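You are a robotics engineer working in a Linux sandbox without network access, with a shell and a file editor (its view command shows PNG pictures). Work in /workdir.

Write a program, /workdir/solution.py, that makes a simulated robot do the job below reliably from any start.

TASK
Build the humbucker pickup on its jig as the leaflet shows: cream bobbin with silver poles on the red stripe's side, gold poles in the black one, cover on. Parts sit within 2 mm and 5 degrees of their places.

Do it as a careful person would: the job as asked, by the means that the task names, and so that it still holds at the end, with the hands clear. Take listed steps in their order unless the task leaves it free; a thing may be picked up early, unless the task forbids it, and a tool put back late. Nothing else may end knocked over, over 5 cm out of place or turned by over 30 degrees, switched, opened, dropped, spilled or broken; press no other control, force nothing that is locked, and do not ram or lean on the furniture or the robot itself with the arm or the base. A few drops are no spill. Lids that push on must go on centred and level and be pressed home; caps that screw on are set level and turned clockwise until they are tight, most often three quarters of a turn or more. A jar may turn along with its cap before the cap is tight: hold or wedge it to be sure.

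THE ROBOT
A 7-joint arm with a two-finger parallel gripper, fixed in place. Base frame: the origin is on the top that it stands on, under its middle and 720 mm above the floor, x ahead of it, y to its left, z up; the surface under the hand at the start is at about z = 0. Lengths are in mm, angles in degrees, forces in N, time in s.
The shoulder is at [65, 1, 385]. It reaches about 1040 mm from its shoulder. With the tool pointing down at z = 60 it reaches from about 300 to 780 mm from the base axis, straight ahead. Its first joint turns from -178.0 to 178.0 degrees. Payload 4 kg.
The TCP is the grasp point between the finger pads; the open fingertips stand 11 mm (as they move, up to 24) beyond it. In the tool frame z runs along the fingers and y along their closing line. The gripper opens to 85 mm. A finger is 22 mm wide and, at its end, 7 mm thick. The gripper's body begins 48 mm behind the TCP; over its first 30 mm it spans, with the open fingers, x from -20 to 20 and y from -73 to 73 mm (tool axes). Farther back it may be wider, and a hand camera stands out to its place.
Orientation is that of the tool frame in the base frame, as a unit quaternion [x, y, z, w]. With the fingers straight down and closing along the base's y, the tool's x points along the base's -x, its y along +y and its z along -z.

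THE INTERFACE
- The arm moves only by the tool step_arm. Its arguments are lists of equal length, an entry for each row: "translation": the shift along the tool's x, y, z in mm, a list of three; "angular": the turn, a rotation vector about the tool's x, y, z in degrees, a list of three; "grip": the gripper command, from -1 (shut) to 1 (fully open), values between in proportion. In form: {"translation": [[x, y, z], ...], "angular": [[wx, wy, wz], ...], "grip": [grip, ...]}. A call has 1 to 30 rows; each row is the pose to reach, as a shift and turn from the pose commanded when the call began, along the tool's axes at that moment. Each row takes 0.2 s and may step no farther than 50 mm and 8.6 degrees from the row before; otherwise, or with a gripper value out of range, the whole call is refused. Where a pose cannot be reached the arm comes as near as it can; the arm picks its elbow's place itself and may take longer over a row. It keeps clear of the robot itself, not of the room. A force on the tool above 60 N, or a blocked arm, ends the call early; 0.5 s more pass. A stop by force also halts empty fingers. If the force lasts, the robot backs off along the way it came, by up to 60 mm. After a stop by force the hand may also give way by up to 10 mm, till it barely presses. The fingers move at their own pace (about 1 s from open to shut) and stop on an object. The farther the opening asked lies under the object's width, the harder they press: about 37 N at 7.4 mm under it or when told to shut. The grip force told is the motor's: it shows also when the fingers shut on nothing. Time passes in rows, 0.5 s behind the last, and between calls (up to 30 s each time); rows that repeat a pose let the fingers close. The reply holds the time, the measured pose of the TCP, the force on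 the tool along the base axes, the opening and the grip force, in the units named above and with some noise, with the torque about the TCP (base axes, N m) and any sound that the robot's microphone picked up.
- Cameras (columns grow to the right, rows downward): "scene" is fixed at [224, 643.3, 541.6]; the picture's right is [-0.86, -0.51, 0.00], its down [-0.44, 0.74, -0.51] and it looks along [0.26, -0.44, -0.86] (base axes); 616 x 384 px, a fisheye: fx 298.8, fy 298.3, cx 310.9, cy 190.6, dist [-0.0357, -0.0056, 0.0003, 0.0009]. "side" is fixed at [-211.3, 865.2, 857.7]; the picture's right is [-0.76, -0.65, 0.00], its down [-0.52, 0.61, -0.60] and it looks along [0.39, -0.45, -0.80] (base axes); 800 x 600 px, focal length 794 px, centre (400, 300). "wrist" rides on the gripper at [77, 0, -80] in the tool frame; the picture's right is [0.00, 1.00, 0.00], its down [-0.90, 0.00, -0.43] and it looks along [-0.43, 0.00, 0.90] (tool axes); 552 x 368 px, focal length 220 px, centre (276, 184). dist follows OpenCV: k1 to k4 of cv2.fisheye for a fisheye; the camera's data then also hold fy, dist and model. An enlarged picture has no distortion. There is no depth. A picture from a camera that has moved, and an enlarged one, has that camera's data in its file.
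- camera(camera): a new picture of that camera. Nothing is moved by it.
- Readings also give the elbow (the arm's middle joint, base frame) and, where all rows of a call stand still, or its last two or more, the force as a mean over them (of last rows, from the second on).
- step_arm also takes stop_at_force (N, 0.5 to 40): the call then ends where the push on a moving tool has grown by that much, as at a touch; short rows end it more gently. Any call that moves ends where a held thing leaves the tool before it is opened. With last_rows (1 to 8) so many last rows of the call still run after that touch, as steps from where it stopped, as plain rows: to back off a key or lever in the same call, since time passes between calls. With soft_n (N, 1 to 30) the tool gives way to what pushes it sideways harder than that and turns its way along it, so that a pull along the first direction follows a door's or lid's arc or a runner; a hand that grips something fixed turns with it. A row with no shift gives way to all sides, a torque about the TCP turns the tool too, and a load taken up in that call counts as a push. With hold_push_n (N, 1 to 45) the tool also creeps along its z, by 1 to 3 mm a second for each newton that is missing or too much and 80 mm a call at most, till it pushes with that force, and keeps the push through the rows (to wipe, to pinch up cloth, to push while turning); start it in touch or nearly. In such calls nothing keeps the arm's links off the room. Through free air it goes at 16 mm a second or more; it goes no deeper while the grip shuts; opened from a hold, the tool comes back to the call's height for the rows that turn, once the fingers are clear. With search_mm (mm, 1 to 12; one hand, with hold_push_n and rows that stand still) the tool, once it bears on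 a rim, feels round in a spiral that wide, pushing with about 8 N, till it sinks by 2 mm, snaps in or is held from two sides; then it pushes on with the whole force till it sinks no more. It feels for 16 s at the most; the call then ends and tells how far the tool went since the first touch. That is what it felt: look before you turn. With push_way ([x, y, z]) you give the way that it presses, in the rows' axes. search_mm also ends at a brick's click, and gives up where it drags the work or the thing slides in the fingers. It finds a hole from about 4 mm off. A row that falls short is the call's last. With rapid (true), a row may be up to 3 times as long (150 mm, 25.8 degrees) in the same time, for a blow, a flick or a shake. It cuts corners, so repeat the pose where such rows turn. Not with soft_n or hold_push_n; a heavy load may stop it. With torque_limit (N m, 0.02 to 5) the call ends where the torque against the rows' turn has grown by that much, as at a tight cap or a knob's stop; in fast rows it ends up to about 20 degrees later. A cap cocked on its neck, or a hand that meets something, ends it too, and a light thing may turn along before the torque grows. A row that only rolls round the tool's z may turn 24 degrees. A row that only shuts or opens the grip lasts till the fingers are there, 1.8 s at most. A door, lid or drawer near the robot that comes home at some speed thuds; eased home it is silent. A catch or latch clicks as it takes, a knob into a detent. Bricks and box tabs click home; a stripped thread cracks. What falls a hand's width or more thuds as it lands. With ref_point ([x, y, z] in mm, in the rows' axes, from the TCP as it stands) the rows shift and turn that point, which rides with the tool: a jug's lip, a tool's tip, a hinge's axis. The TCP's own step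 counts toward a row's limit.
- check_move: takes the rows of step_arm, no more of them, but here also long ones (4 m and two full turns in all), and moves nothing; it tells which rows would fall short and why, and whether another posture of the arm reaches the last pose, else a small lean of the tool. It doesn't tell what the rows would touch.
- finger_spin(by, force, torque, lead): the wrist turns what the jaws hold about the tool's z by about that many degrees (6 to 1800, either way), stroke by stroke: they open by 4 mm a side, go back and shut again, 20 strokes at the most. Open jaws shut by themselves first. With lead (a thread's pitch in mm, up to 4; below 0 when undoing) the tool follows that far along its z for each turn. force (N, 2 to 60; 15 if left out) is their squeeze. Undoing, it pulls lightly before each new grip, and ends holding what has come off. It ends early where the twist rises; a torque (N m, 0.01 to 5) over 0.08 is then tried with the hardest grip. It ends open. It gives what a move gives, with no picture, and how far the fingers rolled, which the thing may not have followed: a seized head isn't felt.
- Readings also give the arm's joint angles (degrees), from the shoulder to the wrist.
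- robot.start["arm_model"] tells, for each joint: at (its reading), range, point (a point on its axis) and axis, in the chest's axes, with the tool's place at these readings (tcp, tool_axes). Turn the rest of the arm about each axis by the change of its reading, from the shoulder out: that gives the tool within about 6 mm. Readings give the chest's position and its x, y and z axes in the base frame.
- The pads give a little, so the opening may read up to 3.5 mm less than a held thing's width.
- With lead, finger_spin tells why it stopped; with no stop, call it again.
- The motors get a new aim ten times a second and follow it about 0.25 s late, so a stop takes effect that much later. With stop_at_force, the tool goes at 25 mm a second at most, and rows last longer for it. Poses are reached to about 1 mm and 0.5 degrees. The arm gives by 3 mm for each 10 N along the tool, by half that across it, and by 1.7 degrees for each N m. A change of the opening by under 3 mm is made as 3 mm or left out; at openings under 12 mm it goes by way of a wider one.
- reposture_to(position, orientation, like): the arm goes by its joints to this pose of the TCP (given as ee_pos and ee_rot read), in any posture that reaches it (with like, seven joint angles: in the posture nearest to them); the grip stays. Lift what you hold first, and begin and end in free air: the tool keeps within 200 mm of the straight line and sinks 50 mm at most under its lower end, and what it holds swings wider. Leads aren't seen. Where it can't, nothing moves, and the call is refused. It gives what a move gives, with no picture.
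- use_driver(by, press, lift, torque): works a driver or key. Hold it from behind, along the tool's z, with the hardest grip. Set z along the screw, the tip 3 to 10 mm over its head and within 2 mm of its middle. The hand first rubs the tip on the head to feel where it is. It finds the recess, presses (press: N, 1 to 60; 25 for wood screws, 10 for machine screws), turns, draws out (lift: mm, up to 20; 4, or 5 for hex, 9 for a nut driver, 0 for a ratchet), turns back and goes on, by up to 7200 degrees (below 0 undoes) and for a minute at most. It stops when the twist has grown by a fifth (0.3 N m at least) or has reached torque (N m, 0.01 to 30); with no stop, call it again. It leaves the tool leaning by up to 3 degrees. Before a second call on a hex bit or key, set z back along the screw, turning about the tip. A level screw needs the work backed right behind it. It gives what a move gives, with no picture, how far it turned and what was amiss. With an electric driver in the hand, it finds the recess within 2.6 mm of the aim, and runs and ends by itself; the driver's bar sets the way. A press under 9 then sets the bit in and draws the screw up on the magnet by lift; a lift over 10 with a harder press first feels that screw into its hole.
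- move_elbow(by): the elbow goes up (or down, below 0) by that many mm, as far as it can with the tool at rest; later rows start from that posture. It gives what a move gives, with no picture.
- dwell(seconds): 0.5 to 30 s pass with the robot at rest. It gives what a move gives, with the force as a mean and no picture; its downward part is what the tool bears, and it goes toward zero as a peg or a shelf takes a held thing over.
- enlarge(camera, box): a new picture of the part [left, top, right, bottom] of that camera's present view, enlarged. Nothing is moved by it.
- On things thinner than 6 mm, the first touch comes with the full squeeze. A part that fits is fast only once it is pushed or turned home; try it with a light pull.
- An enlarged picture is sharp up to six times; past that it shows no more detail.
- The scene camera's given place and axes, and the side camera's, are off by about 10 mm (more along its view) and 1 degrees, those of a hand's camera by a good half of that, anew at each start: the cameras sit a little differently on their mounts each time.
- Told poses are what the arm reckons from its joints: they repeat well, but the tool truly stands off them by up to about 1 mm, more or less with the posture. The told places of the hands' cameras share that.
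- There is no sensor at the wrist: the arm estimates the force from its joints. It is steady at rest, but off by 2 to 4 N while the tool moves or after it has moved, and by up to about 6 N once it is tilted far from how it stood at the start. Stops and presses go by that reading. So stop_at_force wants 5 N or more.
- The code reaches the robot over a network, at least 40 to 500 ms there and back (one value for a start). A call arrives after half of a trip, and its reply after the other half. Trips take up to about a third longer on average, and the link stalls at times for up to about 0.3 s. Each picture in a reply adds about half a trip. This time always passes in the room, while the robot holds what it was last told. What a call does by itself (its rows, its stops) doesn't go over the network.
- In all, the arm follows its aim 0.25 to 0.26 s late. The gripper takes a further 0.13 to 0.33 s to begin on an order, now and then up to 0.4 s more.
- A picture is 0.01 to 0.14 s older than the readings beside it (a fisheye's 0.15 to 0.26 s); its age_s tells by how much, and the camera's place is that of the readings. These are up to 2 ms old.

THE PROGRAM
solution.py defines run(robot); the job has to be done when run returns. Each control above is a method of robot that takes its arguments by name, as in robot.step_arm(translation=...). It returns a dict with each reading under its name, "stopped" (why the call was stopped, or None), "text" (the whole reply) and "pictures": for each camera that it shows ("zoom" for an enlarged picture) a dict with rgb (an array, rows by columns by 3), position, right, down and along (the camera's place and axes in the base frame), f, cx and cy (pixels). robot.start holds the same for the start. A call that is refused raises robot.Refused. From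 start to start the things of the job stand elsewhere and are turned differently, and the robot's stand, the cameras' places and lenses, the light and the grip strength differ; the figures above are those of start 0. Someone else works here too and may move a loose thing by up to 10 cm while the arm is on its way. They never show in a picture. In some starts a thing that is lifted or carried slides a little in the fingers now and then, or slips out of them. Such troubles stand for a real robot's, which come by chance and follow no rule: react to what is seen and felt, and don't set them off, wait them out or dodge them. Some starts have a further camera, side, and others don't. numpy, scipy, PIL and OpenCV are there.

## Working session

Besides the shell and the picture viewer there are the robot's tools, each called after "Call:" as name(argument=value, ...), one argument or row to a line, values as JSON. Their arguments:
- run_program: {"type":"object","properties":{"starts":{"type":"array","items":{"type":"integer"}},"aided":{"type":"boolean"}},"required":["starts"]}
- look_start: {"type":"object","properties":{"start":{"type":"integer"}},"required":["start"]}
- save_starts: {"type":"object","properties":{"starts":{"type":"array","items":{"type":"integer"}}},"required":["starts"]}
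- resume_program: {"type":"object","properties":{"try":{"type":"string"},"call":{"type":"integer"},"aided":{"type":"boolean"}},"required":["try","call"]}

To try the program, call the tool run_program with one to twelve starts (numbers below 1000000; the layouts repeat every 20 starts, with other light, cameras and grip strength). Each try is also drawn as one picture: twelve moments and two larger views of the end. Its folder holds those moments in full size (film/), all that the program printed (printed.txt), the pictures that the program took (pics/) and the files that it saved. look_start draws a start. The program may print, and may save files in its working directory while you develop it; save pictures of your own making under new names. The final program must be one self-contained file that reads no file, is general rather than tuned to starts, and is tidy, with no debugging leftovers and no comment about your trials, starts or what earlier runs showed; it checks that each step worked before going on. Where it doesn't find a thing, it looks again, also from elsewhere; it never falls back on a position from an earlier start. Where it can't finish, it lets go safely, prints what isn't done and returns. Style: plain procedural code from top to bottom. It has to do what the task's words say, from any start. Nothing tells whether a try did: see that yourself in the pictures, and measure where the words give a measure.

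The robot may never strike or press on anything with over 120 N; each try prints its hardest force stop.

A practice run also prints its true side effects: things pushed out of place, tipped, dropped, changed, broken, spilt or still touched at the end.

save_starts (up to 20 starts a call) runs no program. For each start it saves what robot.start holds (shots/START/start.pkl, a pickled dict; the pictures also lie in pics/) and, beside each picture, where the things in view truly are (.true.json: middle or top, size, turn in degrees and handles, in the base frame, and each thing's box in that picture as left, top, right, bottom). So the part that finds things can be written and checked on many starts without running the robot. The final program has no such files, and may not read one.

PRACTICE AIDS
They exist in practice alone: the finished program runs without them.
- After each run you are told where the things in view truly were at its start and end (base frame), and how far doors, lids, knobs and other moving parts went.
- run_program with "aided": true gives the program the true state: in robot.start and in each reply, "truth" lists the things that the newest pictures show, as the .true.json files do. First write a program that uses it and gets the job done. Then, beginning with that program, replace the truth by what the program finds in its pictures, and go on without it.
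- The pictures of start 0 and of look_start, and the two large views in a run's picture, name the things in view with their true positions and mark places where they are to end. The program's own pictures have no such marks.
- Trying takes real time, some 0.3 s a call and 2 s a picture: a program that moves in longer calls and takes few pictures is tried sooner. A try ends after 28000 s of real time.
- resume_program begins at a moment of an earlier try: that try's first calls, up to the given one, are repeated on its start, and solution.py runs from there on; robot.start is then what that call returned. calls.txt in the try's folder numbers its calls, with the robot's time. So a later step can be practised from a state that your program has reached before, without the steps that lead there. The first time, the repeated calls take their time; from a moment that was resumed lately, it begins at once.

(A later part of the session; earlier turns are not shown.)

Call:
run_program(
  starts=[0],
  aided=true,
)

```text
start 0: the program ran to its end; ended at 3 s after 14 calls; force stops 0; side effects: none; picture: runs/002_start0/film.png
truly, at the start (base frame, mm): brass baseplate middle [130.0, 305.0, 25.0], turned -90.0 degrees; wound cream bobbin middle [195.0, 305.0, 16.0], turned -90.0 degrees; wound black bobbin middle [270.0, 266.0, 16.0], turned 102.0 degrees; silver pole piece middle [117.0, 699.0, 23.0], turned -90.0 degrees; silver pole piece middle [193.0, 579.0, 19.0], turned 45.0 degrees; silver pole piece middle [100.0, 534.0, 19.0], turned 59.0 degrees; silver pole piece middle [85.0, 611.0, 10.0], turned 101.0 degrees; gold pole piece middle [194.0, 609.0, 19.0], turned 103.0 degrees; gold pole piece middle [220.0, 618.0, 19.0], turned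 8.0 degrees; gold pole piece middle [73.0, 370.0, 10.0], turned -168.0 degrees; gold pole piece middle [78.0, 322.0, 10.0], turned 28.0 degrees; black pickup cover middle [241.0, 692.0, 17.0], turned -132.0 degrees; pickup jig middle [180.0, 470.0, 24.0], turned -90.0 degrees; pickup parts board middle [190.0, 470.0, 9.0], turned -90.0 degrees
truly, at the end (base frame, mm): brass baseplate middle [130.0, 305.0, 25.0], turned -90.0 degrees; wound cream bobbin middle [195.0, 305.0, 16.0], turned -90.0 degrees; wound black bobbin middle [270.0, 266.0, 16.0], turned 102.0 degrees; silver pole piece middle [117.0, 699.0, 23.0], turned -90.0 degrees; silver pole piece middle [193.0, 579.0, 19.0], turned 45.0 degrees; silver pole piece middle [100.0, 534.0, 19.0], turned 59.0 degrees; silver pole piece middle [85.0, 611.0, 10.0], turned 101.0 degrees; gold pole piece middle [194.0, 609.0, 19.0], turned 103.0 degrees; gold pole piece middle [220.0, 618.0, 19.0], turned 8.0 degrees; gold pole piece middle [73.0, 370.0, 10.0], turned -168.0 degrees; gold pole piece middle [78.0, 322.0, 10.0], turned 28.0 degrees; black pickup cover middle [241.0, 692.0, 17.0], turned -132.0 degrees; pickup jig middle [180.0, 470.0, 24.0], turned -90.0 degrees; pickup parts board middle [190.0, 470.0, 9.0], turned -90.0 degrees
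ce', 'joint angles', 'elbow', "joints allow a turn about the tool's z of", 'chest position', 'chest axes', 'truth', 'pictures']) dict_keys([])
{'stopped': None, 'text': "would fall short: row 2 (row 2: the arm would meet the robot's body; short by 786.0 mm and 0.0 degrees; no clear posture reaches the last pose from here)", 'would fall short': "row 2 (row 2: the arm would meet the robot's body; short by 786.0 mm and 0.0 degrees; no clear posture reaches the last pose from here)", 'truth': [{'name': 'brass baseplate', 'centre': [130.0, 305.0, 25.0], 'size': [113.0, 46.0, 13.0], 'yaw': -90.0, 'tilt': 0, 'foot_top_z': [18.0, 31.0]}, {'name': 'wound cream bobbin', 'centre': [195.0, 305.0, 16.0], 'size': [86.0, 21.0, 14.0], 'yaw': -90.0, 'tilt': 0, 'foot_top_z': [9.0, 23.0]}, {'name': 'wound black bobbin', 'centre': [270.0, 266.0, 16.0], 'size': [86.0, 21.0, 14.0], 'yaw': 102.0, 'tilt': 0, 'foot_top_z': [9.0, 23.0]}, {'name': 'silver pole piece', 'centre': [117.0, 699.0, 23.0], 'size': [10.0, 10.0, 19.0], 'yaw': -90.0, 'tilt': 0, 'foot_top_z': [13.0, 32.0]}, {'name': 'silver pole piece', 'centre': [193.0, 579.0, 19.0], 'size': [10.0, 10.0, 19.0], 'yaw': 45.0, 'tilt': 0, 'foot_top_z': [9.0, 28.0]}, {'name': 'silver pole piece', 'centre': [100.0, 534.0, 19.0], 'size': [10.0, 10.0, 19.0], 'yaw': 59.0, 'tilt': 0, 'foot_top_z': [9.0, 28.0]}, {'name': 'silver pole piece', 'centre': [85.0, 611.0, 10.0], 'size': [10.0, 10.0, 19.0], 'yaw': 101.0, 'tilt': 0, 'foot_top_z': [0.0, 19.0]}, {'name': 'gold pole piece', 'centre': [194.0, 609.0, 19.0], 'size': [10.0, 10.0, 19.0], 'yaw': 103.0, 'tilt': 0, 'foot_top_z': [9.0, 28.0]}, {'name': 'gold pole piece', 'centre': [220.0, 618.0, 19.0], 'size': [10.0, 10.0, 19.0], 'yaw': 8.0, 'tilt': 0, 'foot_top_z': [9.0, 28.0]}, {'name': 'gold pole piece',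 'centre': [73.0, 370.0, 10.0], 'size': [10.0, 10.0, 19.0], 'yaw': -168.0, 'tilt': 0, 'foot_top_z': [0.0, 19.0]}, {'name': 'gold pole piece', 'centre': [78.0, 322.0, 10.0], 'size': [10.0, 10.0, 19.0], 'yaw': 28.0, 'tilt': 0, 'foot_top_z': [0.0, 19.0]}, {'name': 'black pickup cover', 'centre': [241.0, 692.0, 17.0], 'size': [91.0, 48.0, 16.0], 'yaw': -132.0, 'tilt': 0, 'foot_top_z': [9.0, 25.0]}, {'name': 'pickup jig', 'centre': [180.0, 470.0, 24.0], 'size': [150.0, 90.0, 29.0], 'yaw': -90.0, 'tilt': 0, 'foot_top_z': [9.0, 38.0]}, {'name': 'pickup parts board', 'centre': [190.0, 470.0, 9.0], 'size': [520.0, 200.0, 18.0], 'yaw': -90.0, 'tilt': 0, 'foot_top_z': [0.0, 18.0]}], 'pictures': {}}
```

```bash
cd /workdir; R=runs/002_start0; ls $R $R/pics; cut -c1-700 $R/printed.txt | sed -n 2,30p; cat $R/calls.txt | cut -c1-200
```

```text
runs/002_start0:
calls.txt
film
film.png
pics
printed.txt
solution.py

runs/002_start0/pics:
000_scene.json
000_scene.png
000_side.json
000_side.png
000_wrist.json
000_wrist.png
001_zoom.json
001_zoom.png
002_zoom.json
002_zoom.png
003_zoom.json
003_zoom.png
004_zoom.json
004_zoom.png
005_zoom.json
005_zoom.png
006_zoom.json
006_zoom.png
007_zoom.json
007_zoom.png
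008_zoom.json
008_zoom.png
009_zoom.json
009_zoom.png
010_zoom.json
010_zoom.png
011_zoom.json
011_zoom.png
012_zoom.json
012_zoom.png
{'position': array([-211.3,  865.2,  857.7]), 'right': array([-0.7571, -0.6533,  0.    ]), 'down': array([-0.5243,  0.6075, -0.5967]), 'along': array([ 0.3899, -0.4518, -0.8024]), 'f': 1360.5, 'cx': 682.9, 'cy': 514.3, 'age_s': 0.105, 'rgb': (600, 800, 3)} dict_keys(['stopped', 'text', '1.71 times; it has an f, cx and cy of its own', 'truth', 'pictures'])
{'position': array([-211.3,  865.2,  857.7]), 'right': array([-0.7571, -0.6533,  0.    ]), 'down': array([-0.5243,  0.6075, -0.5967]), 'along': array([ 0.3899, -0.4518, -0.8024]), 'f': 3174.5, 'cx': 1360.0, 'cy': 760.0, 'age_s': 0.098, 'rgb': (600, 800, 3)} dict_keys(['stopped', 'text', '4.00 times; it has an f, cx and cy of its own', 'truth', 'pictures'])
{'position': array([-211.3,  865.2,  857.7]), 'right': array([-0.7571, -0.6533,  0.    ]), 'down': array([-0.5243,  0.6075, -0.5967]), 'along': array([ 0.3899, -0.4518, -0.8024]), 'f': 3174.5, 'cx': 940.0, 'cy': 1120.0, 'age_s': 0.082, 'rgb': (600, 800, 3)} dict_keys(['stopped', 'text', '4.00 times; it has an f, cx and cy of its own', 'truth', 'pictures'])
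{'position': array([-211.3,  865.2,  857.7]), 'right': array([-0.7571, -0.6533,  0.    ]), 'down': array([-0.5243,  0.6075, -0.5967]), 'along': array([ 0.3899, -0.4518, -0.8024]), 'f': 3174.5, 'cx': 980.0, 'cy': 480.0, 'age_s': 0.098, 'rgb': (600, 800, 3)} dict_keys(['stopped', 'text', '4.00 times; it has an f, cx and cy of its own', 'truth', 'pictures'])
{'position': array([-211.3,  865.2,  857.7]), 'right': array([-0.7571, -0.6533,  0.    ]), 'down': array([-0.5243,  0.6075, -0.5967]), 'along': array([ 0.3899, -0.4518, -0.8024]), 'f': 3662.9, 'cx': 700.0, 'cy': 923.1, 'age_s': 0.082, 'rgb': (600, 800, 3)} dict_keys(['stopped', 'text', '4.62 times; it has an f, cx and cy of its own', 'truth', 'pictures'])
{'position': array([-211.3,  865.2,  857.7]), 'right': array([-0.7571, -0.6533,  0.    ]), 'down': array([-0.5243,  0.6075, -0.5967]), 'along': array([ 0.3899, -0.4518, -0.8024]), 'f': 4140.6, 'cx': 582.6, 'cy': 52.2, 'age_s': 0.108, 'rgb': (600, 800, 3)} dict_keys(['stopped', 'text', '5.22 times; it has an f, cx and cy of its own', 'truth', 'pictures'])
{'position': array([-211.3,  865.2,  857.7]), 'right': array([-0.7571, -0.6533,  0.    ]), 'down': array([-0.5243,  0.6075, -0.5967]), 'along': array([ 0.3899, -0.4518, -0.8024]), 'f': 3662.9, 'cx': 146.2, 'cy': 507.7, 'age_s': 0.111, 'rgb': (600, 800, 3)} dict_keys(['stopped', 'text', '4.62 times; it has an f, cx and cy of its own', 'truth', 'pictures'])
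{'position': array([-211.3,  865.2,  857.7]), 'right': array([-0.7571, -0.6533,  0.    ]), 'down': array([-0.5243,  0.6075, -0.5967]), 'along': array([ 0.3899, -0.4518, -0.8024]), 'f': 3023.3, 'cx': 952.4, 'cy': -290.5, 'age_s': 0.081, 'rgb': (600, 800, 3)} dict_keys(['stopped', 'text', '3.81 times; it has an f, cx and cy of its own', 'truth', 'pictures'])
3.81 times; it has an f, cx and cy of its own
{'position': array([-215.5,  438.1,  338.9]), 'right': array([0.0026, 1.    , 0.002 ]), 'down': array([ 0.9028, -0.0033,  0.4301]), 'along': array([ 4.302e-01,  7.000e-04, -9.028e-01]), 'f': 1322.8, 'cx': 216.0, 'cy': -395.0, 'age_s': 0.103, 'rgb': (368, 552, 3)}
{'position': array([-215.5,  438.1,  338.9]), 'right': array([0.0026, 1.    , 0.002 ]), 'down': array([ 0.9028, -0.0033,  0.4302]), 'along': array([ 4.302e-01,  7.000e-04, -9.028e-01]), 'f': 881.8, 'cx': 236.0, 'cy': -184.0, 'age_s': 0.109, 'rgb': (368, 552, 3)}
{'position': array([-215.5,  438.1,  338.9]), 'right': array([0.0026, 1.    , 0.002 ]), 'down': array([ 0.9027, -0.0033,  0.4302]), 'along': array([ 4.302e-01,  7.000e-04, -9.027e-01]), 'f': 220.5, 'cx': 276.0, 'cy': 184.0, 'age_s': 0.083, 'rgb': (368, 552, 3)}
{'position': array([224. , 643.3, 541.6]), 'right': array([-0.8609, -0.5088,  0.    ]), 'down': array([-0.4362,  0.7381, -0.5147]), 'along': array([ 0.2619, -0.4431, -0.8574]), 'f': 540.3, 'cx': 61.8, 'cy': 87.8, 'age_s': 0.181, 'rgb': (616, 616, 3)}
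clock: 2.7
ee_pos: [-138.4, 438.0, 269.0]
ee_rot: [0.0, 1.0, 0.0, 0.0]
force: [0.7, 0.0, 0.6]
moment: [0.01, 0.08, 0.04]
grip_width: 85.1
gripper_force: 0.1
joint angles: [95.7, 34.2, -29.5, 90.8, 18.7, 59.9, 49.7]
elbow: [43.1, 234.0, 734.0]
joints allow a turn about the tool's z of: [20.0, -160.0]
chest position: [-0.1, 0.2, 384.9]
chest axes: [[1.0, 0.0, 0.0], [0.0, 1.0, 0.0], [0.0, 0.0, 1.0]] dict_keys(['stopped', 'text', 'clock', 'ee_pos', 'ee_rot', 'force', 'moment', 'grip_width', 'gripper_force', 'joint angles', 'elbow', "joints allow a turn about the tool's z of", 'chest position', 'chest axes', 'truth', 'pictures']) dict_keys([])
{'stopped': None, 'text': "would fall short: row 2 (row 2: the arm would meet the robot's body; short by 786.0 mm and 0.0 degrees; no clear posture reaches the last pose from here)", 'would fall short': "row 2 (row 2: the arm would meet the robot's body; short by 786.0 mm and 0.0 degrees; no clear posture reaches the last pose from here)", 'truth': [{'name': 'brass baseplate', 'centre': [130.0, 305.0, 25.0], 'size': [113.0, 46.0, 13.0], 'yaw': -90.0, 'tilt': 0, 'foot_top_z': [18.0, 31.0]}, {'name': 'wound cream bobbin', 'centre': [195.0, 305.0, 16.0], 'size': [86.0, 21.0, 14.0], 'yaw': -90.0, 'tilt': 0, 'foot_top_z': [9.0, 23.0]}, {'name': 'wound black bobbin', 'centre': [270.0, 266.0, 16.0]
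1 0.1 s enlarge
2 0.2 s enlarge
3 0.4 s enlarge
4 0.6 s enlarge
5 0.7 s enlarge
6 0.9 s enlarge
7 1.0 s enlarge
8 1.2 s enlarge
9 1.4 s enlarge
10 1.5 s enlarge
11 1.6 s enlarge
12 1.8 s enlarge
13 2.7 s step_arm
14 2.8 s check_move
```

```bash
cd /workdir; cat > mont.py <<'E'
import sys
from PIL import Image, ImageDraw
def mont(out,files,cols,w=None,label=True):
    ims=[Image.open(f).convert('RGB') for f in files]
    if w: ims=[im.resize((w,int(im.height*w/im.width)),Image.LANCZOS) for im in ims]
    W=max(i.width for i in ims);H=max(i.height for i in ims)
    M=Image.new('RGB',(W*cols,H*((len(ims)+cols-1)//cols)))
    for i,im in enumerate(ims):
        if label: ImageDraw.Draw(im).text((2,2),files[i].split('/')[-1][:-4],fill=(0,255,0))
        M.paste(im,((i%cols)*W,(i//cols)*H))
    M.save(out)
if __name__=='__main__':
    mont(sys.argv[1],sys.argv[4:],int(sys.argv[2]),int(sys.argv[3]))
E
R=runs/002_start0/pics; python3 mont.py pics/a.png 2 0 $R/00[2-5]_zoom.png;  python3 mont.py pics/b.png 2 0 $R/00[6-9]_zoom.png
```

```text
(no output)
```

View /workdir/pics/a.png

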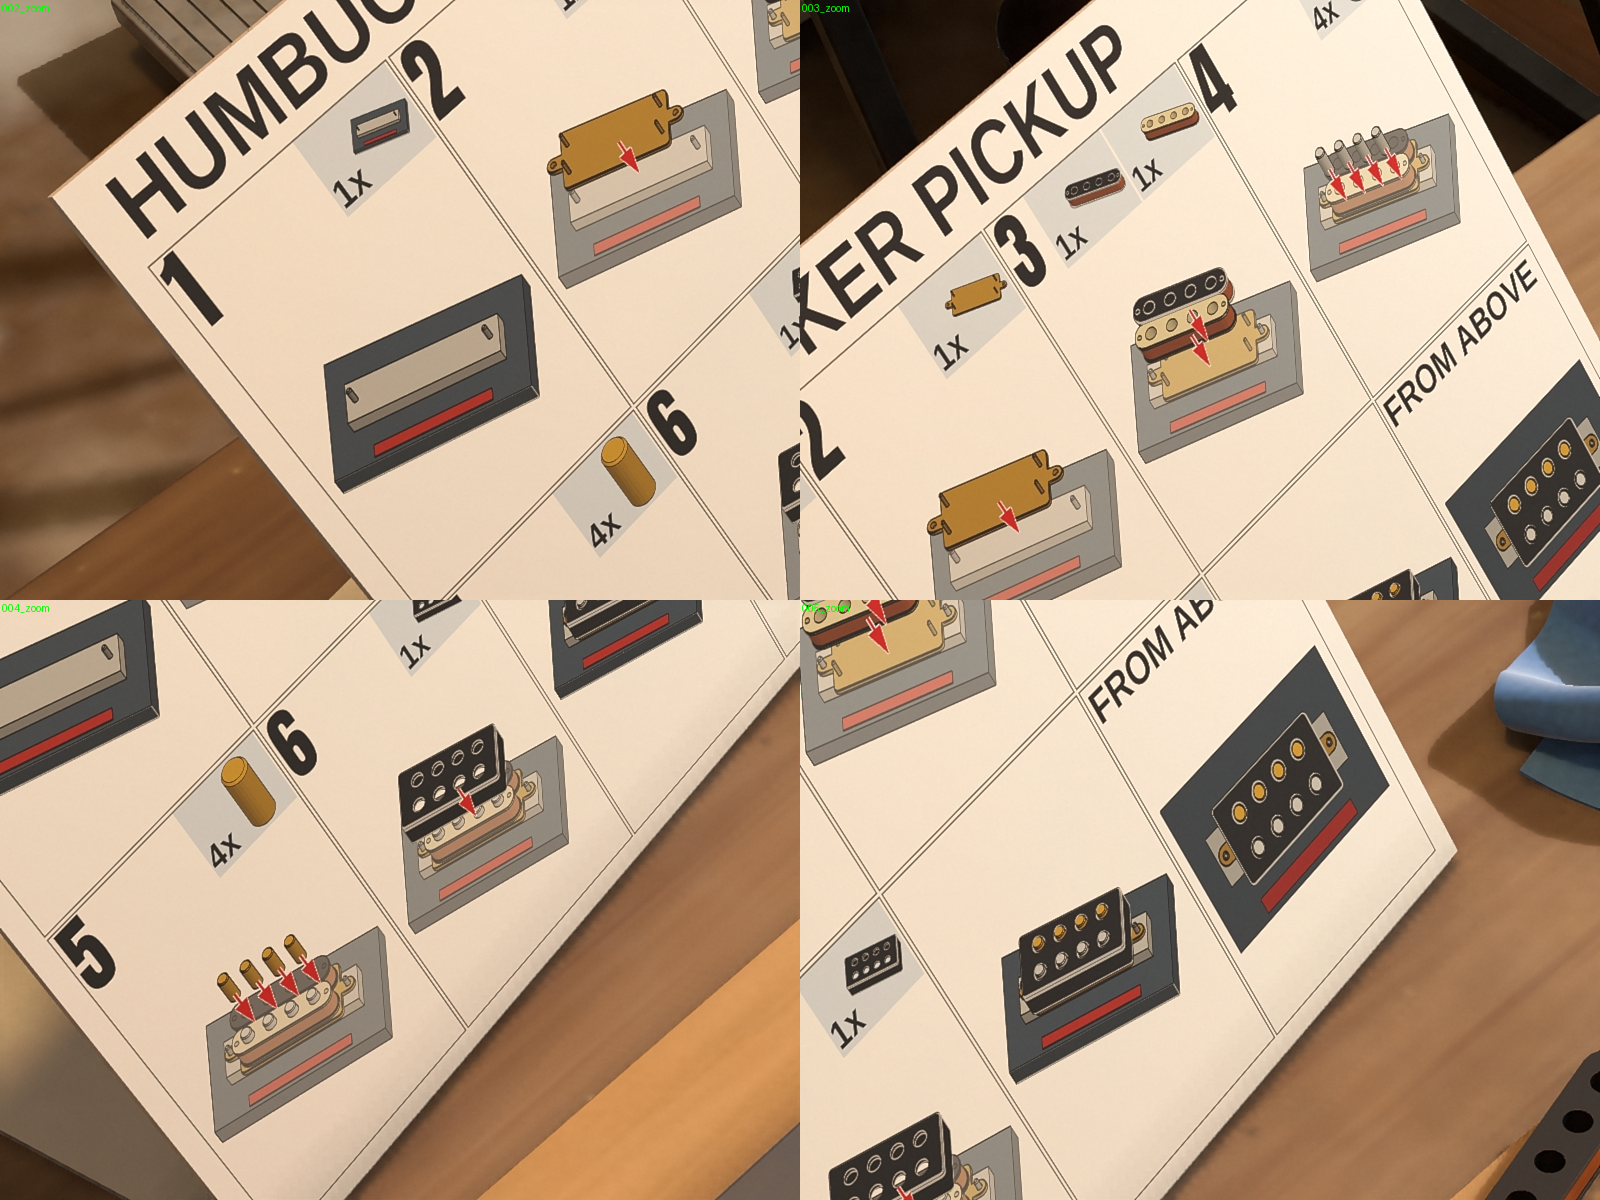

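View /workdir/pics/b.png

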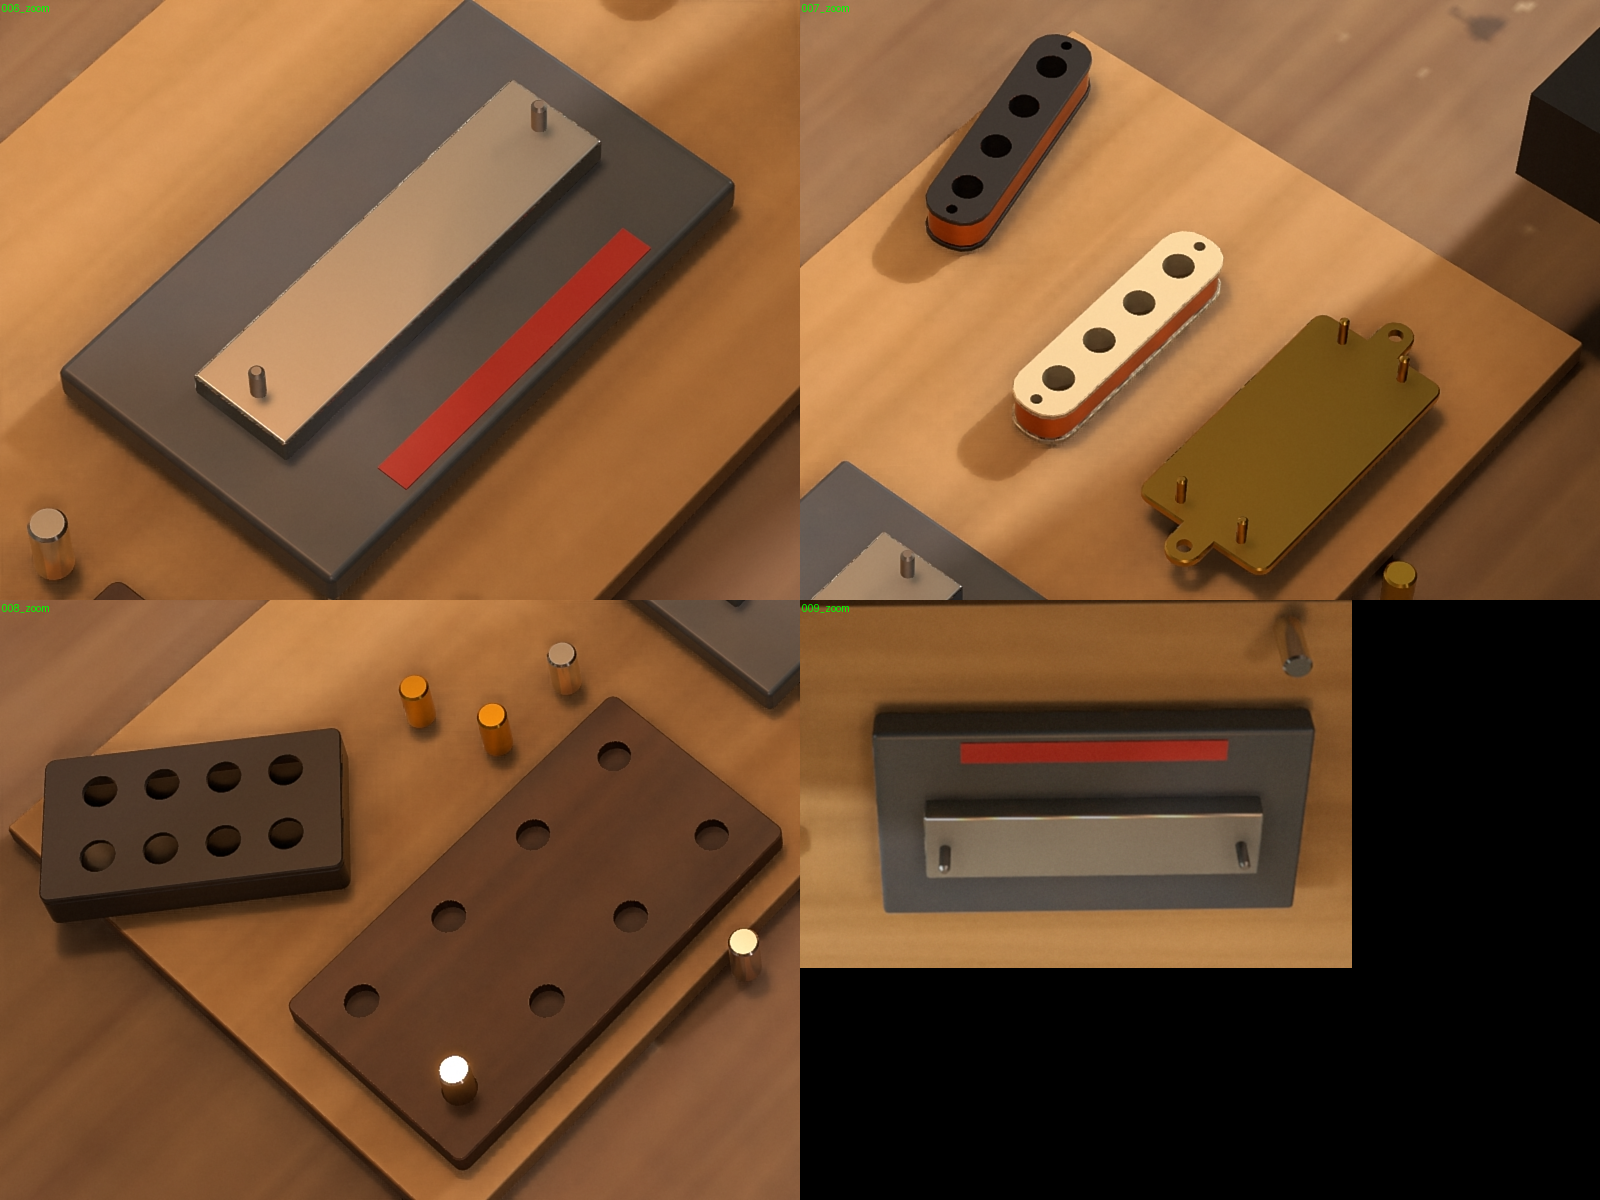

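```bash
cd /workdir
python3 - <<'E'
import pickle,numpy as np
from scipy.spatial.transform import Rotation as Rot
np.set_printoptions(precision=3,suppress=True,linewidth=200)
for s in range(0,20,2):
    d=pickle.load(open(f'shots/{s}/start.pkl','rb'))
    R=Rot.from_quat(d['ee_rot']).as_matrix();w=d['pictures']['wrist']
    print(s,R.T@(w['position']-d['ee_pos']),R.T@w['right'],R.T@w['along'],w['f'],w['cx'],w['cy'],d['joint angles'],d['pictures']['scene']['f'])
E
cat > mv.py <<'E'
import numpy as np, pickle
from scipy.spatial.transform import Rotation as Rot
S={}
def pose(R,p):
    T=np.eye(4);T[:3,:3]=R;T[:3,3]=p;return T
def rz(a): return Rot.from_euler('z',a,degrees=True).as_matrix()
def ry(a): return Rot.from_euler('y',a,degrees=True).as_matrix()
def rx(a): return Rot.from_euler('x',a,degrees=True).as_matrix()
def down(yaw,tilt=0,roll=0): return rz(yaw)@np.diag([1.,-1,-1])@ry(tilt)@rx(roll)
def note(r):
    if 'ee_pos' in r: S['r']=r;S['T']=pose(Rot.from_quat(r['ee_rot']).as_matrix(),r['ee_pos'])
    return r
def rows(T,step=40,turn=8,hold=1):
    D=np.linalg.inv(S['T'])@T;w=Rot.from_matrix(D[:3,:3]).as_rotvec(degrees=True);t=D[:3,3]
    n=int(max(1,np.ceil(np.linalg.norm(t)/step),np.ceil(np.linalg.norm(w)/turn)))
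    f=np.r_[np.arange(1,n+1)/n,np.ones(hold)]
    return np.outer(f,t),np.outer(f,w)
def go(robot,T,g=None,step=40,turn=8,hold=1,**k):
    if g is not None: S['g']=g
    while True:
        t,w=rows(T,step,turn,hold)
        more=len(t)>30;t=t[:30];w=w[:30]
        r=note(robot.step_arm(translation=t.tolist(),angular=w.tolist(),grip=[S['g']]*len(t),**k))
        if not more or r['stopped']: break
    D=np.linalg.inv(T)@S['T']
    print('go',T[:3,3].round(1),'err',(S['T'][:3,3]-T[:3,3]).round(1),Rot.from_matrix(D[:3,:3]).as_rotvec(degrees=True).round(2),'q',r['joint angles'],'F',r['force'],'w',r['grip_width'],r['gripper_force'],'t',r['clock'],r['stopped'],r.get("joints allow a turn about the tool's z of"))
    return r
def proj(p,X):
    d=np.asarray(X,float)-p['position'];z=d@p['along']
    return np.stack([p['cx']+p['f']*(d@p['right'])/z,p['cy']+p['f']*(d@p['down'])/z],-1)
def wristcam():
    T=S['T'];R=T[:3,:3]
    return dict(position=T[:3,3]+R@[77,0,-80],right=R@[0,1,0],down=R@[-.9028,0,-.43],along=R@[-.43,0,.9028],f=220.5,cx=276,cy=184)
def zoom(robot,X,k,cam='wrist'):
    p=wristcam() if cam=='wrist' else robot.start['pictures'][cam]
    W,H=(552,368) if cam=='wrist' else (800,600)
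    u,v=proj(p,X);w,h=W/k/2,H/k/2
    u=np.clip(u,w,W-w);v=np.clip(v,h,H-h)
    return robot.enlarge(camera=cam,box=[float(u-w),float(v-h),float(u+w),float(v+h)])['pictures']['zoom']
E
cat mv.py > solution.py; cat >> solution.py <<'E'
def run(robot):
    note(robot.start);S['g']=1
    J=np.array([180,470,30.])
    go(robot,pose(down(180),[-138,438,330]))
    go(robot,pose(down(180),[150,470,330]))
    robot.camera(camera='wrist')
    for yaw in (180,135,90,45,0):
        go(robot,pose(down(yaw),[180,470,330]))
    for yaw in (45,90,135,180,225,270,300):
        go(robot,pose(down(yaw),[180,470,330]))
    for yaw in (270,225,180,135,90):
        go(robot,pose(down(yaw),[180,470,120]));go(robot,pose(down(yaw),[180,470,120]))
        zoom(robot,J,1.6 if yaw in (90,270) else 2)
        if yaw in(180,90): zoom(robot,[180,470,190],2.5,'side')
    print(S['r']['text'])
E
```

```text
0 [ 76.8  -0.3 -79.8] [-0.003  1.    -0.002] [-0.43   0.001  0.903] 220.5 276.0 184.0 [95.9, 35.0, -29.1, 91.5, 19.1, 58.5, 49.3] 298.8
2 [ 76.042  -0.1   -78.852] [-0.001  1.    -0.   ] [-0.43  -0.     0.903] 220.5 276.0 184.0 [-6.3, 31.7, 30.0, 88.7, -17.0, 64.1, -139.9] 298.8
4 [ 77.3  -0.1 -79.5] [0.001 1.    0.003] [-0.431 -0.002  0.902] 220.5 276.0 184.0 [37.4, 33.7, 64.9, 109.3, -35.4, 60.1, -137.3] 298.8
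6 [ 76.8   0.3 -79.7] [-0.001  1.    -0.   ] [-0.43  -0.     0.903] 220.5 276.0 184.0 [-60.3, 29.2, 5.9, 93.2, -3.4, 57.7, -112.7] 298.8
8 [ 76.6  -0.2 -79.8] [ 0.001  1.    -0.   ] [-0.429  0.001  0.903] 220.5 276.0 184.0 [49.1, 16.1, -6.0, 99.7, 1.8, 64.3, 124.4] 298.8
10 [ 76.9    -0.154 -79.8  ] [0.001 1.    0.   ] [-0.431  0.001  0.902] 220.5 276.0 184.0 [0.7, 34.9, 35.5, 90.6, -22.2, 61.7, -139.5] 298.8
12 [ 77.6   0.1 -79.6] [-0.001  1.     0.   ] [-0.431 -0.     0.902] 220.5 276.0 184.0 [28.1, 30.5, 53.4, 97.9, -26.7, 65.3, -147.0] 298.8
14 [ 76.6   0.1 -79.7] [-0.001  1.    -0.001] [-0.43   0.001  0.903] 220.5 276.0 184.0 [-103.1, 23.7, 3.2, 98.1, -1.5, 58.3, -73.1] 298.8
16 [ 77.6    0.16 -80.1 ] [0.001 1.    0.001] [-0.429 -0.001  0.903] 220.5 276.0 184.0 [63.0, 21.7, -9.9, 99.8, 4.2, 58.8, 105.6] 298.8
18 [ 76.701  -0.007 -80.   ] [-0.  1.  0.] [-0.431 -0.     0.902] 220.5 276.0 184.0 [76.9, 23.6, -7.1, 92.8, 3.1, 63.9, 94.9] 298.8
```

Call:
run_program(
  starts=[0],
)

```text
start 0: the program ran to its end; ended at 43 s after 32 calls; force stops 0; side effects: none; picture: runs/003_start0/film.png
truly, at the start (base frame, mm): brass baseplate middle [130.0, 305.0, 25.0], turned -90.0 degrees; wound cream bobbin middle [195.0, 305.0, 16.0], turned -90.0 degrees; wound black bobbin middle [270.0, 266.0, 16.0], turned 102.0 degrees; silver pole piece middle [117.0, 699.0, 23.0], turned -90.0 degrees; silver pole piece middle [193.0, 579.0, 19.0], turned 45.0 degrees; silver pole piece middle [100.0, 534.0, 19.0], turned 59.0 degrees; silver pole piece middle [85.0, 611.0, 10.0], turned 101.0 degrees; gold pole piece middle [194.0, 609.0, 19.0], turned 103.0 degrees; gold pole piece middle [220.0, 618.0, 19.0], turned 8.0 degrees; gold pole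 piece middle [73.0, 370.0, 10.0], turned -168.0 degrees; gold pole piece middle [78.0, 322.0, 10.0], turned 28.0 degrees; black pickup cover middle [241.0, 692.0, 17.0], turned -132.0 degrees; pickup jig middle [180.0, 470.0, 24.0], turned -90.0 degrees; pickup parts board middle [190.0, 470.0, 9.0], turned -90.0 degrees
truly, at the end (base frame, mm): brass baseplate middle [130.0, 305.0, 25.0], turned -90.0 degrees; wound cream bobbin middle [195.0, 305.0, 16.0], turned -90.0 degrees; wound black bobbin middle [270.0, 266.0, 16.0], turned 102.0 degrees; silver pole piece middle [117.0, 699.0, 23.0], turned -90.0 degrees; silver pole piece middle [193.0, 579.0, 19.0], turned 45.0 degrees; silver pole piece middle [100.0, 534.0, 19.0], turned 59.0 degrees; silver pole piece middle [85.0, 611.0, 10.0], turned 101.0 degrees; gold pole piece middle [194.0, 609.0, 19.0], turned 103.0 degrees; gold pole piece middle [220.0, 618.0, 19.0], turned 8.0 degrees; gold pole piece middle [73.0, 370.0, 10.0], turned -168.0 degrees; gold pole piece middle [78.0, 322.0, 10.0], turned 28.0 degrees; black pickup cover middle [241.0, 692.0, 17.0], turned -132.0 degrees; pickup jig middle [180.0, 470.0, 24.0], turned -90.0 degrees; pickup parts board middle [190.0, 470.0, 9.0], turned -90.0 degrees; pickup leaflet middle [450.0, 399.0, 133.0], turned -80.0 degrees
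] [-0.12 -0.3  -0.28] q [51.4, 32.9, -39.8, 84.0, 21.8, 70.6, 131.5] F [0.8, 0.3, 1.8] w 85.1 0.1 t 22.9 None [330.0, -80.0]
go [180. 470. 330.] err [-0.1  0.1  0. ] [0.16 0.32 0.08] q [46.2, 37.0, -51.5, 83.1, 29.4, 74.2, 169.8] F [0.5, -0.3, 1.8] w 85.1 0.0 t 24.9 None [360.0, -30.0]
go [180. 470. 330.] err [-0.2  0.3 -0.4] [-0.27 -0.24  0.  ] q [37.8, 62.2, -96.1, 83.1, 62.7, 98.4, 175.4] F [1.5, 0.0, 2.4] w 85.1 0.1 t 26.6 None [360.0, 0.0]
go [180. 470. 120.] err [ 0.5 -0.6  0. ] [ 0.32  0.16 -0.16] q [38.1, 76.3, -78.9, 96.8, 77.6, 78.1, 137.9] F [0.7, 0.1, 1.5] w 85.1 0.1 t 28.6 None [360.0, -40.0]
go [180. 470. 120.] err [0.  0.1 0.2] [ 0.08 -0.24  0.32] q [37.8, 76.3, -79.1, 97.1, 77.8, 77.6, 137.4] F [1.0, 0.7, 2.0] w 85.1 0.0 t 29.6 None [360.0, -40.0]
go [180. 470. 120.] err [0.6 0.  0.5] [ 0.    0.   -0.18] q [38.5, 73.3, -75.1, 96.7, 74.5, 73.8, 94.4] F [1.2, 0.1, 0.2] w 85.1 0.0 t 31.8 None [360.0, -80.0]
go [180. 470. 120.] err [-0.4 -0.6  0.2] [ 0.    0.   -0.28] q [38.5, 73.3, -75.1, 96.9, 74.5, 73.8, 94.3] F [1.9, -0.3, 1.1] w 85.1 0.1 t 32.8 None [360.0, -80.0]
go [180. 470. 120.] err [-0.5  0.6 -0.4] [0.11 0.11 0.34] q [39.6, 70.0, -70.4, 96.7, 71.0, 69.3, 50.5] F [-0.4, 0.4, 0.6] w 85.1 0.1 t 35.0 None [320.0, -130.0]
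go [180. 470. 120.] err [0.6 0.6 0.3] [ 0.11  0.11 -0.23] q [39.4, 69.9, -70.5, 96.7, 71.0, 69.4, 51.1] F [0.6, 0.7, 1.6] w 85.1 0.1 t 36.0 None [320.0, -130.0]
go [180. 470. 120.] err [ 0.2 -1.   0. ] [-0.19 -0.17  0.18] q [41.2, 65.6, -64.3, 97.2, 66.6, 63.8, 7.6] F [-0.3, -0.2, 0.5] w 85.1 0.0 t 38.4 None [280.0, -170.0]
go [180. 470. 120.] err [ 0.   0.4 -0.2] [-0.02  0.26  0.03] q [41.0, 65.8, -64.5, 96.9, 66.4, 63.7, 8.2] F [-0.6, -0.6, 2.2] w 85.1 0.0 t 39.4 None [280.0, -170.0]
go [180. 470. 120.] err [-0.5  0.3 -0.5] [ 0.16 -0.    0.16] q [43.7, 61.3, -57.1, 97.0, 60.3, 57.9, -33.4] F [-0.2, -0.6, 1.4] w 85.1 0.1 t 41.6 None [230.0, -220.0]
go [180. 470. 120.] err [ 1.  -0.3  1. ] [ 0.16 -0.   -0.  ] q [43.4, 61.2, -57.2, 97.0, 60.2, 58.0, -33.1] F [-0.6, 0.3, 1.8] w 85.1 0.1 t 42.7 None [230.0, -220.0]
clock: 42.7
ee_pos: [181.0, 469.7, 121.0]
ee_rot: [0.707, 0.707, -0.001, -0.001]
force: [-0.6, 0.3, 1.8]
moment: [-0.03, 0.03, -0.06]
grip_width: 85.1
gripper_force: 0.1
joint angles: [43.4, 61.2, -57.2, 97.0, 60.2, 58.0, -33.1]
elbow: [332.1, 246.1, 591.9]
joints allow a turn about the tool's z of: [230.0, -220.0]
chest position: [-0.1, 0.2, 384.9]
chest axes: [[1.0, 0.0, 0.0], [0.0, 1.0, 0.0], [0.0, 0.0, 1.0]]
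```

```bash
cd /workdir; R=$(ls -d runs/* | tail -1); echo $R; cat $R/printed.txt; ls $R/pics/*.png
```

```text
runs/003_start0
go [-138.  438.  330.] err [0.1 0.1 0.1] [ 0.  0. -0.] q [94.6, 30.5, -31.4, 84.8, 16.4, 69.3, 51.7] F [0.1, -0.2, 1.6] w 85.1 0.1 t 1.2 None [10.0, -160.0]
go [150. 470. 330.] err [ 0.4 -0.8  0. ] [ 0.  0. -0.] q [60.4, 29.8, -29.3, 85.4, 15.1, 68.8, 88.0] F [0.0, -0.8, 0.3] w 85.1 0.1 t 3.6 None [250.0, -130.0]
go [180. 470. 330.] err [-0.5  0.5  0.3] [ 0.  0. -0.] q [57.5, 30.7, -29.1, 83.8, 15.3, 69.5, 91.4] F [-1.6, -0.2, 1.6] w 85.1 0.1 t 4.8 None [280.0, -120.0]
go [180. 470. 330.] err [-0.1  0.1  0.1] [0.26 0.02 0.03] q [63.5, 29.1, -18.9, 84.0, 9.6, 68.7, 51.4] F [-0.7, -0.6, 3.2] w 85.1 0.0 t 6.8 None [240.0, -170.0]
go [180. 470. 330.] err [-0.1  0.3 -0.6] [ 0.    0.16 -0.  ] q [71.0, 27.8, -7.0, 84.6, 3.5, 67.7, 11.4] F [1.8, 0.0, 0.3] w 85.1 0.1 t 8.8 None [190.0, -210.0]
go [180. 470. 330.] err [ 0.4 -0.2  0.3] [-0.09  0.21 -0.13] q [77.3, 27.3, 2.7, 84.9, -1.2, 67.7, -29.3] F [0.7, -0.8, 1.1] w 85.1 0.0 t 10.8 None [150.0, -260.0]
go [180. 470. 330.] err [-0.8  0.3  0.4] [0.11 0.11 0.34] q [84.8, 27.5, 14.2, 85.2, -7.0, 68.0, -69.9] F [-0.2, 0.2, 1.5] w 85.1 0.1 t 12.8 None [110.0, -300.0]
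go [180. 470. 330.] err [ 0.6 -0.7 -0.6] [-0.02 -0.26 -0.28] q [77.1, 27.6, 2.7, 84.6, -1.5, 68.1, -28.9] F [0.1, 0.1, 0.9] w 85.1 0.1 t 14.9 None [150.0, -260.0]
go [180. 470. 330.] err [-0.5  0.4  0. ] [ 0.  0. -0.] q [70.2, 27.9, -8.5, 84.4, 4.3, 68.0, 10.7] F [0.4, -0.7, 1.5] w 85.1 0.1 t 16.9 None [200.0, -210.0]
go [180. 470. 330.] err [0.5 0.1 0.1] [-0.11  0.04  0.03] q [64.2, 28.8, -17.8, 84.3, 9.2, 68.2, 51.6] F [0.7, -0.5, 0.7] w 85.1 0.1 t 18.9 None [240.0, -170.0]
go [180. 470. 330.] err [-0.7  0.1  0. ] [0.11 0.23 0.23] q [57.3, 30.8, -29.4, 83.7, 15.4, 69.7, 91.2] F [0.2, 0.9, 0.6] w 85.1 0.1 t 20.9 None [290.0, -120.0]
go [180. 470. 330.] err [ 1.  -0.3  0. ] [-0.12 -0.3  -0.28] q [51.4, 32.9, -39.8, 84.0, 21.8, 70.6, 131.5] F [0.8, 0.3, 1.8] w 85.1 0.1 t 22.9 None [330.0, -80.0]
go [180. 470. 330.] err [-0.1  0.1  0. ] [0.16 0.32 0.08] q [46.2, 37.0, -51.5, 83.1, 29.4, 74.2, 169.8] F [0.5, -0.3, 1.8] w 85.1 0.0 t 24.9 None [360.0, -30.0]
go [180. 470. 330.] err [-0.2  0.3 -0.4] [-0.27 -0.24  0.  ] q [37.8, 62.2, -96.1, 83.1, 62.7, 98.4, 175.4] F [1.5, 0.0, 2.4] w 85.1 0.1 t 26.6 None [360.0, 0.0]
go [180. 470. 120.] err [ 0.5 -0.6  0. ] [ 0.32  0.16 -0.16] q [38.1, 76.3, -78.9, 96.8, 77.6, 78.1, 137.9] F [0.7, 0.1, 1.5] w 85.1 0.1 t 28.6 None [360.0, -40.0]
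go [180. 470. 120.] err [0.  0.1 0.2] [ 0.08 -0.24  0.32] q [37.8, 76.3, -79.1, 97.1, 77.8, 77.6, 137.4] F [1.0, 0.7, 2.0] w 85.1 0.0 t 29.6 None [360.0, -40.0]
go [180. 470. 120.] err [0.6 0.  0.5] [ 0.    0.   -0.18] q [38.5, 73.3, -75.1, 96.7, 74.5, 73.8, 94.4] F [1.2, 0.1, 0.2] w 85.1 0.0 t 31.8 None [360.0, -80.0]
go [180. 470. 120.] err [-0.4 -0.6  0.2] [ 0.    0.   -0.28] q [38.5, 73.3, -75.1, 96.9, 74.5, 73.8, 94.3] F [1.9, -0.3, 1.1] w 85.1 0.1 t 32.8 None [360.0, -80.0]
go [180. 470. 120.] err [-0.5  0.6 -0.4] [0.11 0.11 0.34] q [39.6, 70.0, -70.4, 96.7, 71.0, 69.3, 50.5] F [-0.4, 0.4, 0.6] w 85.1 0.1 t 35.0 None [320.0, -130.0]
go [180. 470. 120.] err [0.6 0.6 0.3] [ 0.11  0.11 -0.23] q [39.4, 69.9, -70.5, 96.7, 71.0, 69.4, 51.1] F [0.6, 0.7, 1.6] w 85.1 0.1 t 36.0 None [320.0, -130.0]
go [180. 470. 120.] err [ 0.2 -1.   0. ] [-0.19 -0.17  0.18] q [41.2, 65.6, -64.3, 97.2, 66.6, 63.8, 7.6] F [-0.3, -0.2, 0.5] w 85.1 0.0 t 38.4 None [280.0, -170.0]
go [180. 470. 120.] err [ 0.   0.4 -0.2] [-0.02  0.26  0.03] q [41.0, 65.8, -64.5, 96.9, 66.4, 63.7, 8.2] F [-0.6, -0.6, 2.2] w 85.1 0.0 t 39.4 None [280.0, -170.0]
go [180. 470. 120.] err [-0.5  0.3 -0.5] [ 0.16 -0.    0.16] q [43.7, 61.3, -57.1, 97.0, 60.3, 57.9, -33.4] F [-0.2, -0.6, 1.4] w 85.1 0.1 t 41.6 None [230.0, -220.0]
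go [180. 470. 120.] err [ 1.  -0.3  1. ] [ 0.16 -0.   -0.  ] q [43.4, 61.2, -57.2, 97.0, 60.2, 58.0, -33.1] F [-0.6, 0.3, 1.8] w 85.1 0.1 t 42.7 None [230.0, -220.0]
clock: 42.7
ee_pos: [181.0, 469.7, 121.0]
ee_rot: [0.707, 0.707, -0.001, -0.001]
force: [-0.6, 0.3, 1.8]
moment: [-0.03, 0.03, -0.06]
grip_width: 85.1
gripper_force: 0.1
joint angles: [43.4, 61.2, -57.2, 97.0, 60.2, 58.0, -33.1]
elbow: [332.1, 246.1, 591.9]
joints allow a turn about the tool's z of: [230.0, -220.0]
chest position: [-0.1, 0.2, 384.9]
chest axes: [[1.0, 0.0, 0.0], [0.0, 1.0, 0.0], [0.0, 0.0, 1.0]]
runs/003_start0/pics/000_scene.png
runs/003_start0/pics/000_side.png
runs/003_start0/pics/000_wrist.png
runs/003_start0/pics/003_wrist.png
runs/003_start0/pics/022_zoom.png
runs/003_start0/pics/026_zoom.png
runs/003_start0/pics/029_zoom.png
runs/003_start0/pics/030_zoom.png
runs/003_start0/pics/034_zoom.png
runs/003_start0/pics/037_zoom.png
runs/003_start0/pics/038_zoom.png
```

```bash
cd /workdir; R=runs/003_start0/pics; python3 mont.py pics/a.png 3 0 $R/003_wrist.png $R/022_zoom.png $R/026_zoom.png $R/029_zoom.png $R/034_zoom.png $R/037_zoom.png;  python3 mont.py pics/b.png 2 0 $R/030_zoom.png $R/038_zoom.png
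```

```text
(no output)
```

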